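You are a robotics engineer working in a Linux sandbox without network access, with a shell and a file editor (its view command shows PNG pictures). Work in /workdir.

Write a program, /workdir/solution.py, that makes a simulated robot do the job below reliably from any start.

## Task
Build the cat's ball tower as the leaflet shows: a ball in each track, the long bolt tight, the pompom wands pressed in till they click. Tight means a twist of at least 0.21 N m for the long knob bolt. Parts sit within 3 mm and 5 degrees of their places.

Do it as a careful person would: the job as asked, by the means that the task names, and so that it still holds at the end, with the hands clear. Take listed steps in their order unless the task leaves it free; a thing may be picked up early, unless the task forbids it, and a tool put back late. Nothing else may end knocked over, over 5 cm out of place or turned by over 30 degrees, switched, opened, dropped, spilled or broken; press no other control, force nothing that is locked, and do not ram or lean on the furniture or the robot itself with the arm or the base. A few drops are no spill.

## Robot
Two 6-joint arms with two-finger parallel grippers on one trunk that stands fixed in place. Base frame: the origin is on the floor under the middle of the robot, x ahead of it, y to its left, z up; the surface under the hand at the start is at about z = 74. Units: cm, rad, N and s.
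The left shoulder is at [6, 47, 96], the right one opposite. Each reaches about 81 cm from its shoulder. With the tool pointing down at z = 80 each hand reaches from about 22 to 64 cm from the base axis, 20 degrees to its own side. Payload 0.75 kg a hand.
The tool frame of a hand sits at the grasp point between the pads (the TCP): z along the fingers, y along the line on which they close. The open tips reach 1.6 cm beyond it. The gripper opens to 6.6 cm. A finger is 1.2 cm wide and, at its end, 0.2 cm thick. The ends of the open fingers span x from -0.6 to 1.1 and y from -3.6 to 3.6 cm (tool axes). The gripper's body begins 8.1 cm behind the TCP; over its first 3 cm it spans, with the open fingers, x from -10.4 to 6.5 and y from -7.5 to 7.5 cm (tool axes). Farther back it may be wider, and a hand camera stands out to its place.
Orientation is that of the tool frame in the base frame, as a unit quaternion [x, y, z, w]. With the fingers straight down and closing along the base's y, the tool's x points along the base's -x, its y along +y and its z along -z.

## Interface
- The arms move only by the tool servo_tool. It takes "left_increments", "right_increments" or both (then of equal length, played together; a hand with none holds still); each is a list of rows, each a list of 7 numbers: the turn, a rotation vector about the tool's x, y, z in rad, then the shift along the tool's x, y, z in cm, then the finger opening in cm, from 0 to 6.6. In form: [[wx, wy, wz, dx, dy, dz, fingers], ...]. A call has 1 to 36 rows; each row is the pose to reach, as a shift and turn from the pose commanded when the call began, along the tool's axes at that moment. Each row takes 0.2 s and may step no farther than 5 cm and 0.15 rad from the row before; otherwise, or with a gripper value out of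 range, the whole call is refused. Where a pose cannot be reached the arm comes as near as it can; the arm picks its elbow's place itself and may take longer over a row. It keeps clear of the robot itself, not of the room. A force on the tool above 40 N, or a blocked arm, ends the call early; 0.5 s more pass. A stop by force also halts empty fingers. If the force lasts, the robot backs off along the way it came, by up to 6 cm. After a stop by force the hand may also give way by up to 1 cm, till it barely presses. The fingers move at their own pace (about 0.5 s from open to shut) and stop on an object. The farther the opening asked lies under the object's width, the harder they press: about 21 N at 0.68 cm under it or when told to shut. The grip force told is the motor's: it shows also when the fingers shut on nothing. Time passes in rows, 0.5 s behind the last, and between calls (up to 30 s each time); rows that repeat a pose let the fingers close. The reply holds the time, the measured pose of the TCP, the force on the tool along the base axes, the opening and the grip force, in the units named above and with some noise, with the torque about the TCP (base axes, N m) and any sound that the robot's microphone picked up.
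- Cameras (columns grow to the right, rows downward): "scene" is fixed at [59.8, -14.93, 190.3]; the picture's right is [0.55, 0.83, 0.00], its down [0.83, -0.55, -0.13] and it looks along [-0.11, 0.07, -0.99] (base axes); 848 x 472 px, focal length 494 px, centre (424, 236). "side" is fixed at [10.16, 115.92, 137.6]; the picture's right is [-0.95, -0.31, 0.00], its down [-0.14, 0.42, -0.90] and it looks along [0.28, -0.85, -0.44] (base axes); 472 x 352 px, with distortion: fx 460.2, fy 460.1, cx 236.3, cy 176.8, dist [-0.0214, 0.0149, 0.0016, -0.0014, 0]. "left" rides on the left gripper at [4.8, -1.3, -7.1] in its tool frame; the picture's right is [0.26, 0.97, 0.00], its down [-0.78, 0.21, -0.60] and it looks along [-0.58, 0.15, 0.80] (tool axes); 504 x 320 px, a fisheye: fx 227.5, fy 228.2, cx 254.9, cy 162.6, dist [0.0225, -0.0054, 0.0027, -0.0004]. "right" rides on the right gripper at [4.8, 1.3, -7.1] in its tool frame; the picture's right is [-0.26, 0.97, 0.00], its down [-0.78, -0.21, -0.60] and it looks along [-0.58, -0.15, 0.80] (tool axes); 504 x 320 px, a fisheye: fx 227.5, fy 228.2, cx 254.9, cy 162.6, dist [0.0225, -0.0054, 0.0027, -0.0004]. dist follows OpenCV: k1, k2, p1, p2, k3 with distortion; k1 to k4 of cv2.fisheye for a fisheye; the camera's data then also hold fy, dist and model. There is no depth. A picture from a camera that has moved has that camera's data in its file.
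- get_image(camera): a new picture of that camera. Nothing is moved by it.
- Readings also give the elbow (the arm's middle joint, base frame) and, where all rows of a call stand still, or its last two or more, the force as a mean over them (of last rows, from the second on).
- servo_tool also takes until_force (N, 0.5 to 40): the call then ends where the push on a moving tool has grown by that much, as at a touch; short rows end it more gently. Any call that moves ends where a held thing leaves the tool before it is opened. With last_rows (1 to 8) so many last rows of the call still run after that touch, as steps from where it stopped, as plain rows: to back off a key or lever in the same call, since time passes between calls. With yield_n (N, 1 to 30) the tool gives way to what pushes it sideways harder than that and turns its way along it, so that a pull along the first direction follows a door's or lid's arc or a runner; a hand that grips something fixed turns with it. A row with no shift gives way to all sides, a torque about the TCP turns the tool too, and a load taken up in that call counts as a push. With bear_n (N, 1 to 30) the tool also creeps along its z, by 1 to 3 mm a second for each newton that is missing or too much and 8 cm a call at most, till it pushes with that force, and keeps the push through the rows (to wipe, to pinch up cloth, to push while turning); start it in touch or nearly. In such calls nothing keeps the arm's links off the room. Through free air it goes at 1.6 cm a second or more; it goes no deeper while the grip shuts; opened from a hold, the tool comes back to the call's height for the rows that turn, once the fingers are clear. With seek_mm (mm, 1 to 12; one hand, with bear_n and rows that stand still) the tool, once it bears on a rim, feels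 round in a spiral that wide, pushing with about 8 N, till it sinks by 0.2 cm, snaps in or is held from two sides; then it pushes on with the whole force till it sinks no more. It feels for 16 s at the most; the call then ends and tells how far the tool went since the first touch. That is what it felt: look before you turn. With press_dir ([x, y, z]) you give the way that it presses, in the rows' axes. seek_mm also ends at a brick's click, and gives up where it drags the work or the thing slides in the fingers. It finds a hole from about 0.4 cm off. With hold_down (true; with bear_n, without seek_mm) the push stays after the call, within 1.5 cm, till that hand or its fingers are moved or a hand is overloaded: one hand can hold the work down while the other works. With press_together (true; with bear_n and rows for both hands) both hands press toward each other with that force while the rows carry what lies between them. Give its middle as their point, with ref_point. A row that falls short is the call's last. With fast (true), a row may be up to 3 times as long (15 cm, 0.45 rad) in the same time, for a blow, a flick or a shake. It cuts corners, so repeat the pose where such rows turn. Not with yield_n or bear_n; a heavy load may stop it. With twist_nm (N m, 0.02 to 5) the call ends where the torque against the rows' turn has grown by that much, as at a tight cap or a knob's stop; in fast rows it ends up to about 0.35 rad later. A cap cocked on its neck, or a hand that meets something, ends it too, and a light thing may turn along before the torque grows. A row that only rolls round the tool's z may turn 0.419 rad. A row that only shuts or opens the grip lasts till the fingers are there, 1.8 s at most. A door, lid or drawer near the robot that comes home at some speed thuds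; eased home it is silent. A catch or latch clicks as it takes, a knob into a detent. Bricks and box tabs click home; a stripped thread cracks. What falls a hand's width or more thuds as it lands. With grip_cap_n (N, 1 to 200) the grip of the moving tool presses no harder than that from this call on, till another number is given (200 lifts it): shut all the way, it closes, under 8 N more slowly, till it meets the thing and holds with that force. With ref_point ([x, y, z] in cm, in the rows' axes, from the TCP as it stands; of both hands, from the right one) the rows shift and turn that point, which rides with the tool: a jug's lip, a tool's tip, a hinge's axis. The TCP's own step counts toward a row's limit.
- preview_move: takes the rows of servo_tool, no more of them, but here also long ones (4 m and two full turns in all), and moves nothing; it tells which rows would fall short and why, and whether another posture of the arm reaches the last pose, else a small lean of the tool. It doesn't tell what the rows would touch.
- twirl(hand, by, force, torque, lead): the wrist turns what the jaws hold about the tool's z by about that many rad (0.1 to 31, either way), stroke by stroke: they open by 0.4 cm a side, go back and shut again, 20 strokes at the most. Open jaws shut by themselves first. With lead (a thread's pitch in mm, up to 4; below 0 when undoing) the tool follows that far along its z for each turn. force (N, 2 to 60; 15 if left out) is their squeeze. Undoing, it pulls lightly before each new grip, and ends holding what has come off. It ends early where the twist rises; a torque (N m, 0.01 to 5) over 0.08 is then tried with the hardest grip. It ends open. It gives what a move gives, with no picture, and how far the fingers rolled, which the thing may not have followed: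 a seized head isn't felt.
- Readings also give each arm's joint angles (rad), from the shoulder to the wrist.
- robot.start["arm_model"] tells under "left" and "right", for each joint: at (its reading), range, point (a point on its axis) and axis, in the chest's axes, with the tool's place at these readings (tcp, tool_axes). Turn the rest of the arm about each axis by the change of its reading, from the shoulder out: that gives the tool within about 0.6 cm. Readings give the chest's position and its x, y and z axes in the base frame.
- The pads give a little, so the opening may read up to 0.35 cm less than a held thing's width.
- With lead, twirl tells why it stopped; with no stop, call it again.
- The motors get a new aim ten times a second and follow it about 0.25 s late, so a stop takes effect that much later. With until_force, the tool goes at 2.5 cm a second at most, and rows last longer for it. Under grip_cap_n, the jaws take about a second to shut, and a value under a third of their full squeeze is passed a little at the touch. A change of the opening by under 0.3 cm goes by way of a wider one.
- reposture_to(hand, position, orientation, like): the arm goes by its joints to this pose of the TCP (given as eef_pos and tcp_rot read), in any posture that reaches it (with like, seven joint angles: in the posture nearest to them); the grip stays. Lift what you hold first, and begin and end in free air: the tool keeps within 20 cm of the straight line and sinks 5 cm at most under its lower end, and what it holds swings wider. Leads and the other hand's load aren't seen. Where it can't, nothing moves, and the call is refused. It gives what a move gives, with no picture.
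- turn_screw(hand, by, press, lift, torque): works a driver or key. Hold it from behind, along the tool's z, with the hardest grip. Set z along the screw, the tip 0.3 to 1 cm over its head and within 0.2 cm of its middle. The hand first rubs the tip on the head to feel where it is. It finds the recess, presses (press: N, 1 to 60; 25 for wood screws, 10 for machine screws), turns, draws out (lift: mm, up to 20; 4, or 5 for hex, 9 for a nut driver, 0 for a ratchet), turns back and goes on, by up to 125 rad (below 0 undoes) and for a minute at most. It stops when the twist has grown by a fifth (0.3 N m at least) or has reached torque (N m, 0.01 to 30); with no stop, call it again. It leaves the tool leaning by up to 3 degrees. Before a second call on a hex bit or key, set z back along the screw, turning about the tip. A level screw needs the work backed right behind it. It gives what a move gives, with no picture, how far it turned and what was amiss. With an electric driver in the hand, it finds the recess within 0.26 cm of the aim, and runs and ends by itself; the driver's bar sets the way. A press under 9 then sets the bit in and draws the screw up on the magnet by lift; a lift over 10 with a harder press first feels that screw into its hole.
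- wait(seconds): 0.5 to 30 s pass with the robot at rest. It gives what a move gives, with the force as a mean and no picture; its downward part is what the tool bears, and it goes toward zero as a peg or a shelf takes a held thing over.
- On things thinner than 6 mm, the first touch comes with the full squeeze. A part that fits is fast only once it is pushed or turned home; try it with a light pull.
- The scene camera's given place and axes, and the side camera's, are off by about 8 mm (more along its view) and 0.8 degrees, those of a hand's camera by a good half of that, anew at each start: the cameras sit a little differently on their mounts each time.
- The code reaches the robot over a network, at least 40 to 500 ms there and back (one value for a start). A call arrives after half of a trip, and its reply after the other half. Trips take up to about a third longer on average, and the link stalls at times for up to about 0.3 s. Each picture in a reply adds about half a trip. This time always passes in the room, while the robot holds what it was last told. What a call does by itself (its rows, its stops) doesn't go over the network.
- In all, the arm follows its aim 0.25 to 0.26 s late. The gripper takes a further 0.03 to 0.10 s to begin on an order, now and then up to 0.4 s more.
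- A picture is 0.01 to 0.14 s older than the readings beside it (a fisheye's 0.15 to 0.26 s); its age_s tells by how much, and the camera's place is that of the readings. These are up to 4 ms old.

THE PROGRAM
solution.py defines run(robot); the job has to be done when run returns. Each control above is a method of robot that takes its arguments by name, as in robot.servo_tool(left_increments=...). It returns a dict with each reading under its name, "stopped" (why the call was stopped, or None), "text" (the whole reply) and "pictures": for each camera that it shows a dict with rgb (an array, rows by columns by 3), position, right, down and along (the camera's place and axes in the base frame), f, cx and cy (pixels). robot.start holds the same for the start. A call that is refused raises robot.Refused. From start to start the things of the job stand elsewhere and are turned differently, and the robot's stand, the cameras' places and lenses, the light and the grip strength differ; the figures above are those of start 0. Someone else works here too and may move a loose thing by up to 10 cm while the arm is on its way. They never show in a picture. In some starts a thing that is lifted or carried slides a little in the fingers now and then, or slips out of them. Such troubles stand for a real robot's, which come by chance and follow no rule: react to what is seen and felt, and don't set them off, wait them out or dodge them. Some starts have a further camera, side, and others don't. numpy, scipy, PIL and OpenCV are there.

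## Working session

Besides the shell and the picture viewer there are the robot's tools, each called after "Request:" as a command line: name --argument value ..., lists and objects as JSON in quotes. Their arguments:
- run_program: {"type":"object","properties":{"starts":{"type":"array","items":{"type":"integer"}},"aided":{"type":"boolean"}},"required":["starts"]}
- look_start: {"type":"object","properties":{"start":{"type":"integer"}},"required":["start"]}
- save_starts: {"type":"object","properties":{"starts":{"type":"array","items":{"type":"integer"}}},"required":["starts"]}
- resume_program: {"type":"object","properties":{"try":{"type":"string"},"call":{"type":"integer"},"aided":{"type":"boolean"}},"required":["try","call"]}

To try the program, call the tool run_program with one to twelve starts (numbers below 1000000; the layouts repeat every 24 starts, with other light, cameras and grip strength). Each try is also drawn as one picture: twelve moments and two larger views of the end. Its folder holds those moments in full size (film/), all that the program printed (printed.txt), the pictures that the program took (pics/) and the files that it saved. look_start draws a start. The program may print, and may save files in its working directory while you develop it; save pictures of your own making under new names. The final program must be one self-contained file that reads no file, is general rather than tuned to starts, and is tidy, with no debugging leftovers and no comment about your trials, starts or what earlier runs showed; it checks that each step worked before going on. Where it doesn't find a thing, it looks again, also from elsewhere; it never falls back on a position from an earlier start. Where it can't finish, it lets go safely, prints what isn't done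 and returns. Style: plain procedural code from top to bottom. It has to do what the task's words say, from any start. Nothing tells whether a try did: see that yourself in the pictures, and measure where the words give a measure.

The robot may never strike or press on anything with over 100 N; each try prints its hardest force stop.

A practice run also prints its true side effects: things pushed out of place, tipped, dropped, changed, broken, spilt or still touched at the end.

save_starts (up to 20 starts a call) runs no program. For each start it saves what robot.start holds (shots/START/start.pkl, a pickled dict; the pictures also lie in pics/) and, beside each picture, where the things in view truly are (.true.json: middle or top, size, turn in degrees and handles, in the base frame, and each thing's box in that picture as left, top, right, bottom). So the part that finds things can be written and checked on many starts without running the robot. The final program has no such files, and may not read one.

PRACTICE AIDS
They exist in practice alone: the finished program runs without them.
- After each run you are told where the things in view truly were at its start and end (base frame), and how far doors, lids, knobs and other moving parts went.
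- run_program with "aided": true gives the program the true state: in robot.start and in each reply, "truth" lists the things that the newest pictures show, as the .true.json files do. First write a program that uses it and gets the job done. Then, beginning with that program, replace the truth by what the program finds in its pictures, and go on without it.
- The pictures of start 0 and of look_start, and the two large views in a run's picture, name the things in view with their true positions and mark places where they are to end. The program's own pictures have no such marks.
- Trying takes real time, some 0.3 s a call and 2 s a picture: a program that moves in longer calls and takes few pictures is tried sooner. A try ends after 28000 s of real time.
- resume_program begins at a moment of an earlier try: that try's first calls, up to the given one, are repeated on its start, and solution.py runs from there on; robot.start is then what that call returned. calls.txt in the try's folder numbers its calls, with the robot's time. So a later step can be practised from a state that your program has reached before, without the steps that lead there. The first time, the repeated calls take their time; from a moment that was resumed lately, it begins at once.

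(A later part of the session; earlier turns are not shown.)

```bash
cd /workdir && cat src/g_hand.py src/k_main.py
```

```text
# ---------------------------------------------------------------- taking parts

def see_shaft(cam, guess, span):
    """The bolt from close by: its shaft is sought across the picture, and then its knob along the shaft."""
    def scores(T, kind, shifts):
        return agreement(cam, T, part_model(kind), shifts) + match(cam, T, part_model(kind), shifts, 0.2)

    def best_shift(T, shifts, with_knob):
        shaft = scores(T, "shaft", shifts)
        total = shaft + 0.6 * np.maximum(scores(T, "knob", shifts), 0.5) if with_knob else shaft
        total = total - 0.1 * length((apply(T, nearest) + shifts - pivot) / [span, span, min(span, 1.0)]) ** 2
        best = total.argmax()
        return shifted(T, shifts[best]), total[best] - 8 * length(step_to(guess, T)[3:]) ** 2, shaft[best] / 1.4

    nearest = np.clip(apply(inverse(guess), cam["T"][:3, 3])[2], -15, -4) * UP
    T, pivot = guess, apply(guess, nearest)
    across = unit(np.cross(guess[:3, 2], pivot - cam["T"][:3, 3]))
    axes = np.array([guess[:3, 2], np.cross(across, guess[:3, 2]), across])
    for reach, turns in ((span, np.linspace(-2, 2, 9) * (0.5 + span)), (0.2, np.linspace(-1, 1, 5))):
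        sizes = np.array([[reach], [min(reach, 1)], [reach]]) * axes
        shifts = np.stack(np.meshgrid(0, np.linspace(-1, 1, 5), np.linspace(-1, 1, 61)), -1).reshape(-1, 3) @ sizes
        swung = [pose(apply(T, nearest), rot(turn * DEG * axes[1])) @ pose(-apply(T, nearest)) @ T for turn in turns]
        T = best_of(*(best_shift(each, shifts, False) for each in swung))[0]
        T, _, quality = best_shift(T, grid(1, 0.1) @ sizes, True)
    keep_fit(cam, "bolt", T, quality, guess)  # dev
    return T, quality


def see_part(cam, kind, guess, span, tilt=3 * DEG):
    """A part's pose near a guess, and how well it fits."""
    model = part_model(kind)
    spread = [span] * 3 + [tilt, tilt, max(tilt, 6 * DEG)]
    best = fit(cam, guess, model, spread, reaches=(10, 6, 3, 2))
    if best[1] < 0.8 or span > 0.6:
        rough = search(cam, guess, model, span, max(span / 6, 0.1), np.linspace(-span, span, 7))
        best = best_of(best, fit(cam, rough, model, spread, guess, (10, 6, 3, 2)))
    if kind in LYING:
        rough = best[0] if best[1] > 0.5 else guess
        shifts = grid(0.6, 0.06, np.linspace(-0.6, 0.6, 5)) @ swing(UP, unit((rough - cam["T"])[:3, 3])).T
        rough = shifted(rough, shifts[agreement(cam, rough, model, shifts).argmax()])
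        best = best_of(best, fit(cam, rough, model, spread, guess, (4, 3, 2)))
    keep_fit(cam, kind, *best, guess)  # dev
    return best


def locate(cam, thing):
    """Lays the map onto a close picture and finds the thing in it, also where it has been moved or has fallen."""
    kind, shifts = thing["kind"], grid(3, 0.25)
    near = [each for each in things("loose") + [top_disc()] if length(each["T"][:3, 3] - thing["T"][:3, 3]) < 18]
    votes = sum(match(cam, each["T"], lambda eye: outline(each["kind"], eye), shifts, 0.4) * (1 + (each is thing)) for each in near)
    votes = ndimage.gaussian_filter(votes.reshape(25, 25), 1).ravel() - 0.03 * length(shifts)
    guess = shifted(thing["T"], shifts[votes.argmax()])
    for built in things("built", kind):
        if kind in LYING and built["place"][2, 3] > top_disc()["place"][2, 3]:
            cover_part(cam, kind, shifted(built["T"], shifts[votes.argmax()]), 6)
    if kind in DISCS:
        T, quality = fit_disc(cam, guess, kind, 2)
    else:
        T, quality = see_shaft(cam, thing["T"], 3.0) if kind == "bolt" else see_part(cam, kind, guess, 1.0)
    keep_fit(cam, kind, T, quality, thing["T"])  # dev
    if quality < 0.7 and kind not in DISCS:
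        for found in loose_in(cam, kind, around(guess[:3, 3], 8 if kind == "wand" else 3))[:2]:
            T, quality = best_of((T, quality), see_part(cam, kind, found["T"], 1.0, 8 * DEG))
    if quality < 0.55:
        raise Trouble(f"the {kind} is not where it was seen")
    shift_map(T[:3, 3] - thing["T"][:3, 3] if length((T - guess)[:2, 3]) < 1.2 else shifts[votes.argmax()])
    thing["T"] = T


def close_in(robot, hand, kind, T, grasp, backs):
    """Goes in along the fingers onto a grasp, looking at each of these distances. Gives the part's pose."""
    for back in backs:
        settle(robot, hand, drawn_back(T @ grasp, back), within=0.4, speed=2.0)
        cam = look(robot, hand)
        seen, quality = see_shaft(cam, T, 0.75) if kind == "bolt" else see_part(cam, kind, T, 0.5, 1.5 * DEG)
        if quality > 0.4:
            T = seen
        elif back:
            raise Trouble(f"the {kind} has gone from under the hand")
    goals = np.array([drawn_back(stretched(hand, T @ grasp, 3 * DEG), back) for back in np.linspace(0, 0.4, 9)])
    goal = goals[np.maximum(joints(hand, goals)[:, 1], HIGHEST[1]).argmin()]
    adjust(robot, hand, goal)
    beyond_tips = kind == "ball" and (inverse(ARMS[hand]["tool"]) @ T)[2, 3] > FINGER[0, 0] + 0.2
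    if beyond_tips or length(miss_at(hand, goal, PINCH)[:3]) > (0.8 if kind == "ball" else 0.5):
        raise Trouble(f"the fingers do not get to the {kind}")
    return T


def take_hold(robot, hand, kind, T):
    """Shuts the fingers on a part. Gives its pose in the tool's frame."""
    arm = ARMS[hand]
    grip = inverse(arm["tool"]) @ T
    fingers(robot, hand, WIDTHS[kind] + 0.5)
    fingers(robot, hand, 0)
    note("gap", kind, arm["gap"])  # dev
    if not max(WIDTHS[kind] - 0.45, 0.1) < arm["gap"] < WIDTHS[kind] + 0.35:
        fingers(robot, hand, WIDTHS[kind] + 1.5)
        raise Trouble(f"the fingers missed the {kind}")
    return grip @ FLIP if kind == "post" and apply(inverse(grip), PINCH)[2] < 0 else grip


def see_rod(cam, kind, tool, grip, span=0.64):
    """A slim part between the fingers, where it can only have slid and swung."""
    def score(turn):
        T = tool @ pose(PINCH, rot_y(turn * DEG)) @ pose(-PINCH) @ grip
        scores = agreement(cam, T, model, shifts) - 0.025 * length(shifts) / span - 0.001 * abs(turn)
        return shifted(T, shifts[scores.argmax()]), scores.max()

    model, shifts = part_model("thread" if kind == "bolt" else kind), grid(span, 0.08)[:, [0, 2, 1]] @ tool[:3, :3].T
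    grip = pose(grip[:3, 3] * [1, 0, 1], swing(grip[:3, 2], unit(grip[:3, 2] * [1, 0, 1])) @ grip[:3, :3])
    axes, skew = np.kron(np.eye(2), tool[:3, :3]), (0.1 if kind == "bolt" else 1.5) * DEG
    spread = axes / np.array([0.3, 0.02, 0.3, skew, 4 * DEG, skew]) ** 2 @ axes.T
    best = (None, -1)
    for turns in (np.linspace(-8, 8, 25 if kind == "bolt" else 5), range(-60, 61, 5)):
        if best[1] < 0.65:
            best = best_of(best, fit(cam, best_of(*map(score, turns))[0], model, spread, reaches=(4, 3, 2)))
    keep_fit(cam, kind, *best, tool @ grip)  # dev
    return best


def see_load(cam, hand, span=0.4):
    """Measures anew how a part sits in the fingers; for the shiny bolt one camera is not enough."""
    arm, load = ARMS[hand], ARMS[hand]["load"]
    if load["kind"] == "bolt":
        return 0.0
    if load["kind"] in LYING:
        T, quality = see_rod(cam, load["kind"], arm["tool"], load["grip"])
    else:
        T, quality = see_part(cam, load["kind"], arm["tool"] @ load["grip"], span)
        for turn in (0, -12, 12, -25, 25, -40, 40):
            if quality < 0.6:
                guess = arm["tool"] @ pose(PINCH, rot_y(turn * DEG)) @ pose(-PINCH) @ load["grip"]
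                T, quality = best_of((T, quality), see_part(cam, load["kind"], guess, 1.0, 8 * DEG))
    if quality > 0.4:
        load["grip"] = inverse(arm["tool"]) @ T
    note("  grip", apply(inverse(load["grip"]), PINCH), load["grip"][:3, 2])  # dev
    return quality


def on_tower(T):
    return length((T - WORLD["tower"])[:2, 3]) < SHAPES["base"][0][0]


def rank(thing, costs):
    """How late a loose thing is best taken, with the hand and grasp; early if the growing tower would get in the way."""
    def cheapest():
        return min((best_grasp(hand, thing, costs, 2 * failures_at(thing)) + (hand,) for hand in HANDS), key=lambda way: way[0])

    cost, grasp, hand = cheapest()
    now = later = min(cost, 100)
    if thing["kind"] in ("post", "ball") and length((thing["T"] - WORLD["tower"])[:2, 3]) < 30:
        WORLD["things"].append({"kind": "tower", "state": "fixed", "T": WORLD["tower"]})
        later = min(cheapest()[0], 100)
        WORLD["things"].pop()
    if thing["kind"] == "ball":
        turn = -(now + later) / 10 + 30 * (failures_at(thing) > 3)
    else:
        turn = now - 1.5 * np.clip(later - now, 0, 25) + 6 * failures_at(thing)
    note("  rank", thing["T"][:3, 3], hand, now, later) if now > 15 else 0  # dev
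    return turn - 8 * thing["score"] - 30 * on_tower(thing["T"]) * (failures_at(thing) < 2), hand, thing, grasp if np.isfinite(cost) else None


def pick_up(robot, kind, costs):
    """Takes the handiest loose part of a kind off the table. Gives the hand."""
    if not things("loose", kind):
        hunt(robot, kind)
    _, hand, thing, grasp = min((rank(thing, costs) for thing in things("loose", kind)), key=lambda choice: choice[0])
    note("pick", kind, hand, thing["T"][:3, 3], _ + 8 * thing["score"], "lean", *([] if grasp is None else [np.arccos(-grasp[2, 2]) / DEG, "z", apply(grasp, PINCH)[2]]), "lying" * int(thing["T"][2, 2] < .5))  # dev
    chance = 2 * failures_at(thing)
    WORLD["failures"].append((kind, thing["T"][:3, 3]))
    if grasp is not None:
        park(robot, other(hand))
        ARMS[hand]["opening"] = 6.6
        travel(robot, hand, drawn_back(thing["T"] @ grasp, 11 if kind == "wand" else 9))
        cam = look(robot, hand)
    else:
        hand = nearest_hand(thing["T"][:3, 3])
        cam = look_down(robot, hand, thing["T"][:3, 3], 9, 45)
    if cam is None:
        raise Trouble(f"no hand can get at a {kind}")
    arm = ARMS[hand]
    locate(cam, thing)
    cost, grasp = best_grasp(hand, thing, costs, chance, arm["tool"])
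    if not np.isfinite(cost):
        raise Trouble(f"the {hand} hand cannot get at the {kind}")
    for _ in range(2):
        ready = drawn_back(thing["T"] @ grasp, 10)
        if length(step_to(arm["tool"], ready) * [1, 1, 1, 15, 15, 15]) > 4:
            travel(robot, hand, ready)
            locate(look(robot, hand), thing)
            cost, better = best_grasp(hand, thing, costs, 0, arm["tool"])
            grasp = better if kind == "ball" and np.isfinite(cost) else grasp
    if kind == "ball" and length(apply(grasp, PINCH)) > 1:
        raise Trouble(f"the ball lies beyond the {hand} hand's reach")
    room = room_for(hand, (thing["T"] @ grasp)[None], WIDTHS[kind] + 1.0, skip=thing)[0]
    arm["opening"] = WIDTHS[kind] + (0.7 if chance else 1.0 + float(np.clip(room - 0.3, 0, 1.3)))
    if kind == "bolt":
        close_in(robot, hand, kind, thing["T"], drawn_back(grasp, 1.5), (2.5, 0))
        touch_down(robot, hand, 2.5)
        T = arm["tool"] @ inverse(grasp)
    else:
        T = close_in(robot, hand, kind, thing["T"], grasp, (3,) if kind == "ball" else (3.5, 0))
    thing["grip"] = take_hold(robot, hand, kind, T)
    thing["state"], arm["load"] = "held", thing
    if not on_tower(T):
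        WORLD["free places"].append((kind, underside(kind, T)))
    glide(robot, hand, raised(arm["tool"], 5), 1.8)
    if see_load(look(robot, hand), hand, 1.0 if kind in HUB else 0.4) < 0.35 and kind in ("post", "wand"):
        glide(robot, hand, raised(arm["tool"], -5), 1.8, free=False)
        let_go(robot, hand)
        raise Trouble(f"what the hand took does not look like a {kind}")
    WORLD["failures"].pop()
    return hand


def let_go(robot, hand, back=5.0):
    arm = ARMS[hand]
    thing, arm["load"] = arm["load"], None
    fingers(robot, hand, WIDTHS[thing["kind"]] + 0.9)
    glide(robot, hand, drawn_back(arm["tool"], back), 1.8)


def set_down(robot, hand, costs=None):
    """Puts the part down, best where a disc has lain; with the costs of fitting it, so that it is easy to take."""
    arm, load = ARMS[hand], ARMS[hand]["load"]
    kind, grip = load["kind"], load["grip"]
    roomy = HUB if kind == "bolt" else DISCS
    places = [(place, 10 * (was not in roomy)) for was, place in WORLD["free places"] if was == kind != "bolt" or was in roomy]
    places += [(np.array([*WORLD["middle"][:2], BOARD]) + [x, y, 0], 40) for x in (-14, -5) for y in (-44, -34, -24, 24, 34)]
    turns = [pose(R=aim(heading, lean * DEG)) for heading in HEADINGS[::2] for lean in range(-45, 50, 6)]
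    turns = [shifted(turn, -underside(kind, turn @ grip)) for turn in turns]
    tools = np.array([shifted(turn, place) for place, _ in places for turn in turns])
    slant = np.arccos(np.clip((tools @ grip)[:, 2, 2], -1, 1))
    unrest = slant if kind in DISCS else np.minimum(slant + {"bolt": 1, "wand": 0.3}.get(kind, 0), np.abs(slant - np.pi / 2)) * (kind != "ball")
    cost = effort(hand, pose(2 * UP) @ tools, arm["gap"] + 1, rises=(4,), load=load) + 25 * unrest
    cost += np.repeat([doubt for _, doubt in places], len(turns))
    if costs and kind in LYING:
        likely = np.argsort(cost)[:30]
        for k in likely:
            cost[k] += min(min(best_grasp(each, dict(load, T=tools[k] @ grip), costs, 0)[0] for each in HANDS), 50) - 50
    if not np.isfinite(cost.min()):
        raise Trouble(f"the {hand} hand reaches no place to put the {kind} down")
    note("set down", kind, cost.min())  # dev
    travel(robot, hand, raised(tools[cost.argmin()], 4))
    glide(robot, hand, tools[cost.argmin()], 1.2, free=False)
    let_go(robot, hand)


def see_offer(cam, kind, guess):
    """A part that the other hand holds out, where the two arms' readings may disagree by several cm."""
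    if kind in DISCS:
        return best_of(fit_disc(cam, guess, kind, 4), see_part(cam, kind, guess, 2.4, 5 * DEG))
    shifts = grid(7.5, 0.3, np.linspace(-4, 4, 5)) @ swing(UP, unit((guess - cam["T"])[:3, 3])).T
    scores, best = match(cam, guess, part_model(kind), shifts, 0.3) - 0.02 * length(shifts), (guess, 0.0)
    for _ in range(4):
        shift = shifts[scores.argmax()]
        scores[length(shifts - shift) < 1.4] = -1
        if best[1] < 0.7:
            best = best_of(best, see_part(cam, kind, shifted(guess, shift), 0.8, 6 * DEG))
    return best


def hand_over(robot, giver, tool, grasp):
    """Passes a part to the other hand, and gives that hand."""
    taker, thing = other(giver), ARMS[giver]["load"]
    kind = thing["kind"]
    travel(robot, giver, tool)
    see_load(look(robot, giver), giver)
    T = ARMS[giver]["tool"] @ thing["grip"]
    ARMS[taker]["opening"] = 6.6
    travel(robot, taker, drawn_back(T @ grasp, 8))
    T, quality = see_offer(look(robot, taker), kind, T)
    if quality < 0.48:
        raise Trouble(f"the {taker} hand does not see the {kind} held out to it")
    ARMS[taker]["opening"] = WIDTHS[kind] + (1.8 if kind in ("post", "wand") else 2.8)
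    T = close_in(robot, taker, kind, T, drawn_back(grasp, -1.0 if kind == "bolt" else 0), (5, 2.5, 0))
    thing["grip"] = take_hold(robot, taker, kind, T)
    ARMS[taker]["load"] = thing
    let_go(robot, giver)
    see_load(look(robot, taker), taker, 1.0 if kind in HUB else 0.4)
    return taker


def best_placing(hand, poses):
    """Of these poses in the tower's frame, the one that suits the part as it is held; None if none does."""
    load = ARMS[hand]["load"]
    cost = placing_effort(hand, load["kind"], poses, inverse(load["grip"]))
    note("placing", cost.min())  # dev
    return poses[cost.argmin()] if np.isfinite(cost.min()) else None


def sits_well(kind, grip):
    """Whether a part is held so that the hand's camera sees its lower end on the way into a hole."""
    if kind == "bolt":
        return grip[2, 2] < -0.15 and grip[0, 2] < 0 and apply(inverse(grip), PINCH)[2] < -13.3
    return kind not in LYING or grip[2, 2] < -0.55 and grip[0, 2] < 0.1


def fetch(robot, kind, place):
    """Gets a part into a hand that can fit it. Gives the hand and the part's pose to be in the tower's frame."""
    costs = fitting_costs(kind, place)
    hand = next((hand for hand in HANDS if ARMS[hand]["load"]), None) or pick_up(robot, kind, costs)
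    for _ in range(4):
        grip = ARMS[hand]["load"]["grip"]
        if sits_well(kind, grip):
            park(robot, other(hand))
            goal = best_placing(hand, placings(kind, place, grip))
            if goal is not None:
                return hand, goal
        meeting = None if kind == "bolt" and np.isfinite(costs[hand].min()) else plan_meeting(hand, costs)
        if meeting is None:
            break
        hand = hand_over(robot, hand, *meeting)
    set_down(robot, hand, costs)
    raise Trouble(f"the {kind} does not come to sit well in a hand")


# ---------------------------------------------------------------- the job

def farthest_first(points):
    tower = WORLD["tower"]
    shoulder = ARMS[nearest_hand(tower[:3, 3])]["shoulder"]
    return sorted(points, key=lambda point: -length(apply(tower, point) - shoulder))


def leaflet_steps():
    """The parts in the leaflet's order, each with its place."""
    steps = []
    for floor, (below, above) in enumerate(zip(DISCS, DISCS[1:])):
        top = 5.0 * floor
        steps += [("post", pose(hole + (top + 1.5) * UP)) for hole in farthest_first(hole_places(below))]
        steps.append(("ball", pose([(HUB[below] + SHAPES[below][0][0] - RIM) / 2, 0, top - GROOVE + BALL])))
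        steps.append((above, pose((top + 3.0 - SHAPES[above][0][1]) * UP)))
    roof = steps[-1][1][2, 3]
    steps.append(("bolt", pose((roof + 2.2) * UP)))
    return steps + [("wand", pose(hole + (roof + 1.2) * UP)) for hole in farthest_first(hole_places("roof"))]


def fit_part(robot, kind, place):
    """Gets one part into its place, unless the last one that left the fingers has come to sit there."""
    action = {"post": fit_post, "ball": fit_ball, "bolt": fit_bolt, "wand": fit_wand}.get(kind, fit_disc_on_posts)
    there = WORLD["brought"] and not any(arm["load"] for arm in ARMS.values()) and in_place(robot, kind, place)
    if not there and not action(robot, kind, place):
        raise Trouble(f"the {kind} does not sit in its place")
    WORLD["brought"] = False
    SOUNDS.clear()
    add_to_tower(kind, place)


def back_off(robot):
    """Gets both hands out of whatever they are near."""
    for hand in empty_first():
        arm = ARMS[hand]
        if arm["load"] and arm["load"]["kind"] == "wand" and clicked():
            let_go(robot, hand)
        load = arm["load"]
        if not load and arm["opening"] < arm["gap"] + 0.1 and arm["gap"] < 6:
            fingers(robot, hand, arm["gap"] + 0.8, grip_cap_n=200)
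        if room_for(hand, arm["tool"][None], arm["gap"], load=load)[0] > 3:
            continue
        goal = drawn_back(arm["tool"], 4)
        if load:
            foot, top = underside(load["kind"], arm["tool"] @ load["grip"]), top_disc()["T"][:3, 3]
            goal = raised(arm["tool"], max(4, (top[2] + 5 - foot[2]) * (length((foot - top)[:2]) < 4)))
        glide(robot, hand, goal, 1.5)


def keep_trying(robot, action, *details):
    """Does one step, beginning anew with a fresh look at the table after each mishap."""
    for attempt in range(10):
        try:
            if attempt:
                back_off(robot)
            if things("built"):
                survey(robot)
            for hand in HANDS:
                if ARMS[hand]["load"] and attempt % 2 == 0:
                    set_down(robot, hand)
                    survey(robot)
            return action(robot, *details)
        except MISHAPS as mishap:
            note("TROUBLE", mishap, "" if isinstance(mishap, Trouble) else traceback.format_exc())  # dev
            DEV["troubles"].append(str(mishap))  # dev
            if len(DEV["troubles"]) > DEV["patience"]: raise  # dev
            last = mishap
    raise last


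def clear_hands(robot):
    """Puts down what is still held and takes both arms away from the work."""
    for attempt in range(4):
        try:
            if attempt or any(arm["load"] for arm in ARMS.values()):
                back_off(robot)
            for hand in empty_first():
                if ARMS[hand]["load"]:
                    set_down(robot, hand)
                park(robot, hand)
            return
        except MISHAPS as mishap:
            print(f"Clearing the hands: {mishap}")


def run(robot):
    robot = Spy(robot); DEV["truth"] = robot.truth  # dev
    set_up_arms(robot)
    try:
        keep_trying(robot, find_base)
        keep_trying(robot, find_holder)
        WORLD["steps"] = leaflet_steps()  # dev
        for kind, place in leaflet_steps():
            keep_state(len(things("built")) - 1)  # dev
            keep_trying(robot, fit_part, kind, place)
            if kind == "bolt":
                keep_state("tighten")  # dev
                keep_trying(robot, tighten_bolt, place)
        print("The tower is built.")
    except MISHAPS as mishap:
        missing = {kind: count - len(things("built", kind)) for kind, count in COUNTS.items() if kind != "base"}
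        parts = ", ".join(f"{count} x {kind}" for kind, count in missing.items() if count)
        print(f"Not done, as {mishap}. Still to be fitted: {parts}.")
    clear_hands(robot)
    keep_state("end"); print(len(things("built")) - 1, len(DEV["troubles"]))  # dev
```

```bash
cd /workdir && cat src/h_fit.py src/y_dev.py
```

```text
# ---------------------------------------------------------------- guiding a part by sight
# Poses named X, goal or place are in the tower's frame, whose origin is the middle of the base's top.
# Each arm keeps the tower's pose as it follows from that arm's own readings.

def part_now(hand):
    return inverse(ARMS[hand]["tower"]) @ ARMS[hand]["tool"] @ ARMS[hand]["load"]["grip"]


def tool_for(hand, X):
    return ARMS[hand]["tower"] @ X @ inverse(ARMS[hand]["load"]["grip"])


def sight(robot, hand):
    """Measures with a hand's own camera where its part is."""
    arm, load = ARMS[hand], ARMS[hand]["load"]
    cam = look(robot, hand)
    see_load(cam, hand)
    see_tower(hand, cam, [(load["kind"], arm["tool"] @ load["grip"], 2)])
    note_part(hand)  # dev


def viewpoints(hand, marks, busy):
    """Poses from which a free hand sees these points while the other works at the poses busy, and their costs."""
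    arm, worker, count = ARMS[hand], ARMS[other(hand)], 8000
    heading, rise, distance, roll = DICE.uniform([0, 22 * DEG, 20, 0], [2 * np.pi, 52 * DEG, 38, 2 * np.pi], (count, 4)).T
    eyes = marks[0] + distance[:, None] * (level(heading) * np.cos(rise)[:, None] + UP * np.sin(rise)[:, None])
    along = unit(unit(marks - eyes[:, None]).mean(1) + DICE.normal(0, 0.14, (count, 3)))
    right = unit(np.cross(along, UP))
    right = right * np.cos(roll)[:, None] + np.cross(along, right) * np.sin(roll)[:, None]
    views = np.tile(np.eye(4), (count, 1, 1))
    views[:, :3] = np.stack([right, np.cross(along, right), along, eyes], 2)
    tools = views @ inverse(arm["mount"])
    in_sight = sample(arm["eye"]["free"], project(arm["eye"], (marks - tools[:, None, :3, 3]) @ tools[:, :3, :3]))
    cost = 0.2 * distance + ((rise - 36 * DEG) / (12 * DEG)) ** 2 + 10 * (2 - in_sight.mean(1) - in_sight[:, 0])
    keep = np.argsort(cost + strain(hand, tools))[:900]
    tools, eyes, cost = tools[keep], eyes[keep], cost[keep]

    body = np.concatenate([placed(busy, hand_spheres(worker["gap"])[3::4]), placed(busy, PALM), link_spheres(other(hand), busy)], 1)
    load = placed(busy @ worker["load"]["grip"], part_spheres(worker["load"]["kind"]))
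    own = np.concatenate([placed(tools, hand_spheres(6.6)[::4]), placed(tools, PALM), link_spheres(hand, tools)], 1)
    apart = np.minimum(between(own, np.vstack([*body, *load])), room_for(hand, tools, 6.6) + 1)
    lines = eyes[:, None] + (marks[0] - eyes[:, None]) * np.linspace(0, 0.8, 12)[:, None]
    hidden = between(np.concatenate([lines, 0 * lines[..., :1]], 2), body[-1])
    cost += effort(hand, tools, 6.6) + np.where(apart > 3, 0.5 * np.maximum(6 - apart, 0) ** 2, np.inf)
    if not np.isfinite(cost.min()):
        raise Trouble("the free hand finds no place to watch from")
    return tools, cost + np.maximum(3.5 - hidden, 0) ** 2


def watch(robot, hand, margin, viewpoint=None):
    """A picture by the other hand, less this hand, in the tower's frame; taken from a new viewpoint if one is given."""
    arm, load, watcher = ARMS[hand], ARMS[hand]["load"], ARMS[other(hand)]
    if viewpoint is not None:
        watcher.update(opening=6.6, tower=WORLD["tower"])
        travel(robot, other(hand), viewpoint)
        note("view", apply(inverse(WORLD["tower"]), (viewpoint @ watcher["mount"])[:3, 3]))  # dev
    cam = look(robot, other(hand))
    part = watcher["tower"] @ part_now(hand)
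    cover_fingers(cam, part @ inverse(load["grip"]), arm["gap"])
    cover_spheres(cam, placed(part @ inverse(load["grip"]), PALM), 0.3)
    see_tower(other(hand), cam, [(load["kind"], part, margin)], viewpoint is None)
    return dict(cam, T=inverse(watcher["tower"]) @ cam["T"])


def watch_disc(robot, hand, span=0.5):
    """Measures with the other hand's camera where this hand's disc is."""
    arm, load = ARMS[hand], ARMS[hand]["load"]
    cam = watch(robot, hand, int(3 + 6 * span))
    X, quality = see_part(cam, load["kind"], part_now(hand), span, 5 * DEG)
    if span > 1 or quality < 0.6:
        X, quality = best_of((X, quality), fit_disc(cam, X, load["kind"], 1.5))
    if quality < 0.4:
        raise Trouble(f"the {load['kind']} is not to be seen over the tower")
    R = arm["tower"][:3, :3] @ X[:3, :3]
    part = pose(apply(arm["tool"], PINCH) - R @ apply(inverse(load["grip"]), PINCH), R)
    load["grip"], arm["tower"] = inverse(arm["tool"]) @ part, part @ inverse(X)
    note_part(hand)  # dev


def watch_bolt(robot, hand, span=0.4):
    """Measures where the bolt is: its own hand sees how the fingers stand to the tower, the other sees it from the side."""
    arm, load = ARMS[hand], ARMS[hand]["load"]
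    rim = apply(inverse(arm["tool"]) @ arm["tower"] @ top_disc()["place"], circle(0 * UP, SHAPES["roof"][0][0], 36, "", 0)[0])
    if sample(arm["eye"]["free"], project(arm["eye"], rim)).mean() > 0.2:
        sight(robot, hand)
    cam = watch(robot, hand, int(3 + 6 * span))
    T, quality = see_rod(dict(cam, T=arm["tower"] @ cam["T"]), "bolt", arm["tool"], load["grip"], span)
    if quality < 0.4:
        raise Trouble("the bolt is not to be seen over the tower")
    load["grip"] = inverse(arm["tool"]) @ T
    note("  grip", apply(inverse(load["grip"]), PINCH), load["grip"][:3, 2])  # dev
    note_part(hand)  # dev


def see_knob(hand, cam, place, highest):
    """The middle of the knob of the bolt in the tower, up to this height over its place; None where there is no knob."""
    def paleness(shifts):
        side = 1.5 * level(bearing((cam["T"] - T)[:3, 3]) + np.linspace(-0.8, 0.8, 7)) + T[:3, 3]
        return np.maximum(sample(cam["rgb"], project(cam, side + shifts[:, None])).max(2).mean(1) - 55, 0) / 120

    arm, model = ARMS[hand], part_model("knob")
    see_tower(hand, cam, [("knob", arm["tower"] @ raised(place, height), 4) for height in (0, 1)])
    T = arm["tower"] @ place
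    shifts = grid(1.2, 0.2, np.arange(-0.4, highest, 0.2))
    shifts = shifts[length(shifts[:, :2]) < 0.35 + 0.06 * shifts[:, 2]]
    scores = match(cam, T, model, shifts, 0.3) - paleness(shifts) - 0.15 * (shifts[:, 2] > 2.5)
    shifts = shifts[scores.argmax()] + grid(0.3, 0.06, np.linspace(-0.3, 0.3, 9))
    scores = agreement(cam, T, model, shifts) + match(cam, T, model, shifts, 0.15) - paleness(shifts)
    scores -= length(shifts[:, :2]) / (3 + np.abs(shifts[:, 2]))
    keep_fit(cam, "knob", shifted(T, shifts[scores.argmax()]), scores.max(), T)  # dev
    return T[:3, 3] + shifts[scores.argmax()] if scores.max() > 0.7 else None


def clicked():
    """Whether the present part has been heard to snap in, and not to pop out again."""
    sounds = " ".join(SOUNDS)
    return max(sounds.rfind("snap"), sounds.rfind("click")) > sounds.rfind("pop")


def seated(hand, cam, kind, goal, still=False):
    """Whether a hand's picture shows a part that has been let go in its place."""
    arm = ARMS[hand]
    see_tower(hand, cam, [(kind, arm["tower"] @ goal, 6)], still)
    cam = dict(cam, T=inverse(arm["tower"]) @ cam["T"])
    for thing in things("built", kind):
        if length((thing["place"] - cam["T"])[:3, 3]) < length((goal - cam["T"])[:3, 3]):
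            cover_part(cam, kind, thing["place"])
    X, quality = best_of(*(see_part(cam, kind, raised(goal, height), 0.2) for height in (0, PIN)))
    offset, tilt, way = (X - goal)[:3, 3], np.arccos(min(X[2, 2], 1)) / DEG, unit((goal - cam["T"])[:3, 3])
    offset -= (0.65 if kind in DISCS else 1) * (offset @ way) * way
    note("seat", kind, (X - goal)[:3, 3], length(offset), tilt, quality)  # dev
    return quality > 0.45 and length(offset) < 0.3 and tilt < (2.5 if kind in DISCS else 6)


def ball_in_track(robot, place):
    """Whether the scene camera shows a red patch of a ball's size anywhere along the top track."""
    survey(robot)
    patch = np.vstack([0 * UP, level(np.arange(8) * np.pi / 4)])
    centres = np.vstack([circle(place[2, 3] * UP, place[0, 3] + out, 120, "", 0)[0] for out in (-0.5, 0, 0.5)])
    red = sample(cue(WORLD["view"], "red"), project(WORLD["view"], apply(WORLD["tower"], centres[:, None] + patch)))
    note("ball score", np.percentile(red, 30, axis=1).max())  # dev
    return np.percentile(red, 30, axis=1).max() > 1.5


def in_place(robot, kind, place):
    """Takes a fresh look at whether a part is in its place."""
    if kind == "wand":
        return clicked()
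    if kind in ("ball", "bolt"):
        return (ball_in_track if kind == "ball" else sink_bolt)(robot, place)
    point = apply(WORLD["tower"], place[:3, 3])
    hand = nearest_hand(point)
    short = (13 if kind in DISCS else 3) * level(bearing(point - ARMS[hand]["shoulder"]))
    cam = look_down(robot, hand, point - short, 9, 25)
    return cam is not None and seated(hand, cam, kind, place)


# ---------------------------------------------------------------- fitting parts

def hover(robot, hand, goal, height):
    ARMS[hand]["tower"], WORLD["brought"] = WORLD["tower"], True
    travel(robot, hand, tool_for(hand, raised(goal, height)))


def height_over(hand, goal):
    return part_now(hand)[2, 3] - goal[2, 3]


def foot_of(hand):
    """The middle of the part's lower end, in the tool's frame."""
    load = ARMS[hand]["load"]
    return apply(load["grip"], SHAPES[load["kind"]][0][1] * UP)


def steer(robot, hand, X, within):
    adjust(robot, hand, tool_for(hand, X), foot_of(hand), within)


def lower(robot, hand, X, stride=0.12):
    """Inches the part down to this pose, slowly while it is off its line, and no more than a light push where it is stopped."""
    tool, foot = tool_for(hand, X), foot_of(hand)
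    way, trace = 0.5 - miss_at(hand, tool, foot)[2], []
    for _ in range(22):
        miss = miss_at(hand, tool, foot)
        trace.append("%.1f/%.1f" % (10 * length(miss[:2]), -10 * miss[2]))  # dev
        if miss[2] > -0.04 or way < 0:
            break
        miss[2] = -stride * np.clip(2 - length(miss[:2]) / (0.8 * stride), 0.2, 1)
        way += miss[2]
        inch(robot, hand, miss, foot)
    note("lower", *trace)  # dev


def bear_down(robot, hand, way, force):
    """Goes straight down by the way that is left, and pushes there with this force."""
    tool = ARMS[hand]["tool"]
    path = joints(hand, np.array([raised(tool, -max(way, 0) * share) for share in (0.35, 0.7, 1, 1, 1)]))
    return follow(robot, hand, path, -force * np.linspace(0.2, 1, 5)[:, None] * UP, free=False, until_force=40)


def thread_pins(robot, hand, goal, measure):
    """Lowers a part from just above its place until pins and holes have met."""
    def offset():
        return miss_at(hand, tool_for(hand, shifted(goal, error)), foot_of(hand))

    arm, kind, error = ARMS[hand], ARMS[hand]["load"]["kind"], np.zeros(3)
    for attempt in range(8):
        for again in range(3):
            if again or attempt:
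                glide(robot, hand, tool_for(hand, shifted(goal, (PIN + 1.8) * UP + error)), 1.5)
            steer(robot, hand, shifted(goal, (PIN + 0.55) * UP + error), 0.3)
            measure(robot, hand)
            shoulder_sinking = arm["play"][1] > 0
            if length(offset() * [1, 1, 0, 12, 12, 6]) < 0.55 and shoulder_sinking:
                break
        aside = error + level(attempt * 2.4) * 0.13 * (attempt > 1)
        lower(robot, hand, shifted(goal, aside + (PIN - 0.5) * UP))
        if kind == "wand" and clicked():
            return
        measure(robot, hand)
        over = height_over(hand, goal) - PIN
        if over < -0.25 and length(offset()[:2]) < 0.3 + length(error) and part_now(hand)[2, 2] > np.cos(8 * DEG):
            note("threaded", kind, attempt)  # dev
            return
        # The part stands on top of its place, so what it seems to be off in height is an error along the line of sight.
        seer = arm if measure is sight else ARMS[other(hand)]
        way = apply(goal, SHAPES[kind][0][1] * UP) - (inverse(seer["tower"]) @ seer["tool"] @ seer["mount"])[:3, 3]
        over -= 2 * length(part_now(hand)[:2, 2]) * (kind in DISCS)
        error = 0.75 * np.clip(over * way / min(way[2], -2), -0.5, 0.5) * [1, 1, 0]
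        note("  error", error)  # dev
        glide(robot, hand, raised(arm["tool"], 1.8), 1.0)
        measure(robot, hand)
    raise Trouble(f"the {kind} does not go into its place")


def fit_post(robot, kind, place):
    hand, goal = fetch(robot, kind, place)
    hover(robot, hand, goal, 5.5)
    sight(robot, hand)
    thread_pins(robot, hand, goal, sight)
    bear_down(robot, hand, height_over(hand, goal), 6)
    relax(robot, hand)
    let_go(robot, hand)
    return seated(hand, look(robot, hand), kind, goal)


def fit_wand(robot, kind, place):
    """Sets a wand into its hole and presses it in till it clicks."""
    hand, goal = fetch(robot, kind, place)
    hover(robot, hand, goal, 5.5)
    sight(robot, hand)
    thread_pins(robot, hand, goal, sight)
    for force in (4, 8, 12, 16):
        if not clicked():
            bear_down(robot, hand, height_over(hand, goal), force)
            note_part(hand, "pushed")  # dev
    relax(robot, hand)
    if not clicked():
        raise Trouble("the wand does not click in")
    let_go(robot, hand)
    seated(hand, look(robot, hand), kind, goal)  # dev
    return clicked()


def fit_ball(robot, kind, place):
    hand, goal = fetch(robot, kind, place)
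    hover(robot, hand, goal, 5.0)
    sight(robot, hand)
    steer(robot, hand, raised(goal, 1.8), 0.3)
    sight(robot, hand)
    steer(robot, hand, raised(goal, 0.2), 0.2)
    let_go(robot, hand)
    return ball_in_track(robot, place)


def fit_disc_on_posts(robot, kind, place):
    hand, goal = fetch(robot, kind, place)
    hover(robot, hand, goal, 9.0)
    radius = SHAPES[kind][0][0]
    marks = np.vstack([0 * UP, circle(0 * UP, radius, 12, "", 0)[0], circle(-5 * UP, radius + 1.5, 12, "", 0)[0]])
    busy = np.array([tool_for(hand, raised(goal, height)) for height in (9, 6, 3, 0)])
    tools, costs = viewpoints(other(hand), apply(WORLD["tower"] @ goal, marks), busy)
    watch(robot, hand, 12, tools[costs.argmin()])
    glide(robot, hand, tool_for(hand, raised(goal, 4.0)))
    watch_disc(robot, hand, 2.5)
    steer(robot, hand, raised(goal, 3.0), 0.5)
    thread_pins(robot, hand, goal, watch_disc)
    bear_down(robot, hand, height_over(hand, goal), 8 if kind == "roof" else 1)
    if kind == "roof":
        # The pins have play, and the knob will drag the roof the other way.
        turn_about(robot, hand, ARMS[hand]["tower"][:3, 3], 2 * DEG)
    relax(robot, hand)
    watch_disc(robot, hand)  # dev
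    let_go(robot, hand)
    return seated(other(hand), look(robot, other(hand)), kind, goal, True)


def fit_bolt(robot, kind, place):
    """Feeds the bolt through the roof as far as the fingers can follow, and lets it slide on down."""
    hand, goal = fetch(robot, kind, place)
    mouth = raised(goal, SHAFT - PIN)
    tip, along = apply(mouth, SHAPES[kind][0][1] * UP), (mouth @ inverse(ARMS[hand]["load"]["grip"]))[:3, 2]
    steeper = unit(level(bearing(along)) - 0.9 * UP)
    hover(robot, hand, pose(tip - 7 * steeper, swing(along, steeper)) @ pose(-tip) @ mouth, PIN)
    sight(robot, hand)
    steer(robot, hand, shifted(mouth, (PIN + 1.2) * UP - 3 * along), 0.5)
    marks = np.vstack([np.outer([0, -1, 1, 2, 3, 18, 19, 20, 21], UP), circle(-2.2 * UP, 7, 10, "", 0)[0]])
    busy = np.array([ARMS[hand]["tool"]] + [tool_for(hand, raised(mouth, height)) for height in (5, -2, 1.5)])
    tools, costs = viewpoints(other(hand), apply(WORLD["tower"] @ goal, marks), busy)
    ways = unit((tools @ ARMS[other(hand)]["mount"] - WORLD["tower"])[:, :2, 3])
    watch(robot, hand, 12, tools[(costs + 2 / (0.01 + (ways @ busy[0, :2, 1]) ** 2)).argmin()])
    watch_bolt(robot, hand, 1.6)
    glide(robot, hand, tool_for(hand, raised(mouth, PIN + 2.2)), 1.5)
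    thread_pins(robot, hand, mouth, watch_bolt)
    lowest = BOLT_RELEASE - apply(inverse(ARMS[hand]["load"]["grip"]), PINCH)[2]
    X = part_now(hand)
    lower(robot, hand, raised(X, lowest - height_over(hand, goal)), 0.25)
    if height_over(hand, goal) > SHAFT - 1.3:
        raise Trouble("the bolt does not go through the roof")
    relax(robot, hand)
    WORLD["things"].append({"kind": "mast", "state": "fixed", "T": WORLD["tower"] @ place})
    ARMS[hand]["load"] = None
    for opening in (1.0, 1.1, 5.5):
        fingers(robot, hand, opening)
        look(robot, other(hand))  # dev
    glide(robot, hand, drawn_back(ARMS[hand]["tool"], 6), 1.8)
    return sink_bolt(robot, place)


def sink_bolt(robot, place):
    """Whether the bolt is down in the tower. Where its tip has caught on a disc, the knob is lifted, centred and let go."""
    hand = nearest_hand(WORLD["tower"][:3, 3])
    arm, misses = ARMS[hand], 0
    for attempt in range(10):
        cam = look_down(robot, hand, apply(WORLD["tower"], place[:3, 3]), 14 + 3 * misses, 45)
        knob = cam and see_knob(hand, cam, place, SHAFT - 1)
        seat = apply(arm["tower"], place[:3, 3])
        down = knob is not None and knob[2] - seat[2] < 2.5
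        if knob is None or down or misses > 1:
            WORLD["things"] = [thing for thing in WORLD["things"] if thing["kind"] != "mast"]
            return down
        note("stuck", knob - seat)  # dev
        start, angle = plan_strokes(hand, knob, things("fixed", "mast"))
        grasp = pinching(0 * UP, rot_z(-angle * (attempt % 2)) @ start[:3, :3])
        travel(robot, hand, drawn_back(pose(knob) @ grasp, 7))
        close_in(robot, hand, "knob", pose(knob), grasp, (0,))
        fingers(robot, hand, 0, grip_cap_n=10)
        misses += arm["gap"] < 2.5
        aside = (seat - knob) * [1, 1, 0] + 0.3 * level(attempt * 2.4) * (attempt > 1)
        glide(robot, hand, shifted(arm["tool"], aside + UP), 1.0, free=False)
        fingers(robot, hand, 6.6, grip_cap_n=200)
        glide(robot, hand, drawn_back(arm["tool"], 6), 1.8)
    raise Trouble("the bolt does not go through the discs")


def plan_strokes(hand, knob, skip):
    """The tool's pose on the knob at the start of a stroke, with as little lean as the reach allows, and the stroke's angle."""
    toward, best = bearing(knob - ARMS[hand]["shoulder"]), (np.inf, None, 0)
    for lean in range(0, 46, 5):
        for half in (45, 35, 25):
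            tools = np.array([pinching(knob, aim(toward + turn * DEG, lean * DEG)) for turn in np.linspace(half, -half, 7)])
            cost = effort(hand, tools, 4.5, backs=(3,), skip=next(iter(skip), None)).max() + lean / 6 + 90 / half
            best = min(best, (cost, tools[0], 2 * half * DEG), key=lambda choice: choice[0])
    if not np.isfinite(best[0]):
        raise Trouble("no hand can turn the bolt's knob")
    note("strokes", best[0], np.arccos(-best[1][2, 2]) / DEG, best[2] / DEG)  # dev
    return best[1:]


def grip_knob(robot, hand, place, R):
    """Shuts the fingers on the bolt's knob, lightly enough to slip before the thread suffers. Gives the knob's middle."""
    arm = ARMS[hand]
    for _ in range(3):
        knob = see_knob(hand, look(robot, hand), place, 2.5)
        if knob is None:
            raise Trouble("the bolt's knob is not to be seen")
        tool = pinching(knob + 0.2 * UP, R)
        near = length(miss_at(hand, tool, PINCH)[:3]) < 0.6
        adjust(robot, hand, tool, within=0.17)
        if near:
            break
    fingers(robot, hand, 0, grip_cap_n=23)
    if not 2.6 < arm["gap"] < 3.5:
        raise Trouble("the fingers missed the bolt's knob")
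    return knob


def turn_about(robot, hand, centre, angle):
    """Turns the tool about the upright through a point, pressing so that the tower does not turn along."""
    tools = [pose(centre, rot_z(turn)) @ pose(-centre) @ ARMS[hand]["tool"] for turn in np.linspace(0, angle, 24)]
    path = paced(hand, joints(hand, np.array(tools)), 3.5)
    follow(robot, hand, path, np.tile(-4.5 * UP, (len(path), 1)), free=False)


def read_twist(robot, hand):
    """The twist at the end of a stroke, beyond what the wrist's friction showed there while the bolt ran free."""
    arm, idle, readings = ARMS[hand], WORLD["idle twists"], []
    for again in range(3):
        if again:
            send(robot, hand, [arm["command"]])
        readings.append(arm["torque"] @ arm["tool"][:3, 2] / arm["tool"][2, 2])
        twist = np.mean(readings) - np.median(idle or readings)
        if twist < 0.12 or len(idle) < 3:
            idle += readings
            return np.clip(twist, 0, 0.12)
    note("readings", np.array(readings) - np.median(idle))  # dev
    return twist


def tighten_bolt(robot, place):
    """Screws the knob down in strokes that all end in one posture, shorter ones as the twist rises."""
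    hand = nearest_hand(WORLD["tower"][:3, 3])
    arm = ARMS[hand]
    start, longest = plan_strokes(hand, apply(WORLD["tower"] @ place, 0.6 * UP), things("built", "bolt"))
    arm.update(opening=4.8, tower=WORLD["tower"])
    travel(robot, hand, drawn_back(start, 4))
    R, angle, twist, tight = start[:3, :3], longest, 0.0, False
    for _ in range(int(7 * 2 * np.pi / longest)):
        knob = grip_knob(robot, hand, place, R)
        turn_about(robot, hand, knob, -angle)
        before, twist = twist, read_twist(robot, hand)
        note("stroke", _, angle / DEG, "h", knob[2] - (arm["tower"] @ place)[2, 3], "tower", arm["tower"][:2, 3], bearing(arm["tower"][:3, 0]) / DEG, "idle", np.array(WORLD["idle twists"][-1:]), twist, arm["force"], [t["yaw"] for t in DEV.get("truth") or [] if t["name"] in ("long knob bolt", "tower roof", "ball tower base")])  # dev
        relax(robot, hand)
        fingers(robot, hand, 4.8, grip_cap_n=200)
        tight = twist > TIGHT + 0.1 or min(before, twist) > TIGHT + 0.01
        if tight:
            break
        angle = np.clip((TIGHT + 0.13 - twist) / TWIST_RISE, 22 * DEG, longest)
        R = rot_z(angle - longest) @ start[:3, :3]
        glide(robot, hand, pinching(knob + 0.2 * UP, R), 4.4)
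    glide(robot, hand, drawn_back(arm["tool"], 5), 1.8)
    if not tight:
        raise Trouble("the bolt does not get tight")


import pickle, time, traceback, sys
np.set_printoptions(precision=2, suppress=True, linewidth=220)
DEV = {"n": 0, "t": 0.0, "calls": 0, "troubles": [], "patience": 5}


def note(*a):
    with open("log.txt", "a") as f:
        print("[%d %.0fs]" % (DEV["calls"], DEV["t"]), *[round(float(x), 2) if isinstance(x, (float, np.floating)) else x for x in a], file=f)


def keep_look(cam, hand):
    DEV["n"] += 1
    cam["n"], cam["T0"] = DEV["n"], cam["T"]
    d = {k: v for k, v in cam.items() if k not in ("rgb", "free", "cues")}
    d.update(hand=hand, png=cv2.imencode(".png", DEV["raw"][..., ::-1])[1], call=DEV["calls"])
    if hand in ARMS:
        d.update(tool=ARMS[hand]["tool"], gap=ARMS[hand]["gap"])
    with open("looks.pkl", "ab") as f:
        pickle.dump(d, f)
    note("look", DEV["n"], hand)


def keep_fit(cam, kind, T, quality, prior=None, quiet=False):
    with open("fits.pkl", "ab") as f:
        back = cam["T0"] @ inverse(cam["T"])
        pickle.dump((cam.get("n"), kind, back @ T, quality, None if prior is None else back @ prior, [(t["kind"], t["place"]) for t in things("built")] if kind == "tower" else None), f)
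    if not quiet: note("  fit", kind, "q", quality, T[:3, 3], "axis", T[:3, 2], "" if prior is None else step_to(prior, T) * [1, 1, 1, 57, 57, 57])


def keep_state(tag, *extra):
    with open("states.pkl", "ab") as f:
        pickle.dump((DEV["calls"], DEV["t"], tag, {h: dict(a, eye={k: v for k, v in a["eye"].items() if k not in ("rgb", "cues")}) for h, a in ARMS.items()}, {k: v for k, v in globals().get("WORLD", {}).items() if k != "view"}, extra), f)
    note("STATE", tag)


class Spy:
    def __init__(self, robot):
        self.r = robot
        self.start = robot.start
        self.Refused = robot.Refused
        self.truth = robot.start.get("truth")

    def __getattr__(self, name):
        def call(**k):
            r = getattr(self.r, name)(**k)
            DEV["calls"] += 1
            DEV["t"] = r.get("time_s", DEV["t"])
            if r.get("truth"):
                self.truth = DEV["truth"] = r["truth"]
            if name == "get_image":
                DEV["raw"] = np.asarray(r["pictures"][k["camera"]]["rgb"])
            else:
                with open("moves.pkl", "ab") as f:
                    pickle.dump((DEV["calls"], name, k, {h: ARMS[h].get("command") for h in HANDS}, {a: b for a, b in r.items() if a not in ("pictures", "text")}), f)
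            plain = ("eef_pos", "tcp_rot", "contact_force", "wrist_torque", "finger_gap", "grasp_force", "joint angles", "elbow", "mean force", "z of")
            extra = {a: b for a, b in r.items() if b is not None and not a.endswith(plain) and not a.startswith(("chest", "stopped in", "stops so")) and a not in ("text", "truth", "pictures", "time_s", "taken")}
            if extra:
                note("  !!", name, extra)
            return r
        return call


def true_things(name):
    return [t for t in DEV["truth"] if name in t["name"]]


def note_part(hand, tag="part"):
    X = part_now(hand)
    kind = ARMS[hand]["load"]["kind"]
    extra = ""
    if DEV.get("truth") and tag == "part" and kind in DISCS:
        name = {"wide": "wide", "narrow": "narrow", "roof": "roof"}[kind]
        a, b = true_things(name), true_things("base")
        if a and b:
            R = WORLD["tower"][:3, :3]
            extra = ("TRUE", R.T @ (np.array(a[0]["centre"]) - b[0]["centre"]), "yaw", wrap(a[0]["yaw"] - b[0]["yaw"], 120), "tilt", a[0]["tilt"], "base", b[0]["centre"])
    note("  ", tag, kind, "foot", apply(X, SHAPES[kind][0][1] * UP), "axis", X[:2, 2] * 57.3, "yaw", wrap(bearing(X[:3, 0]) / DEG, 120), "F", ARMS[hand]["force"], *extra)
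```

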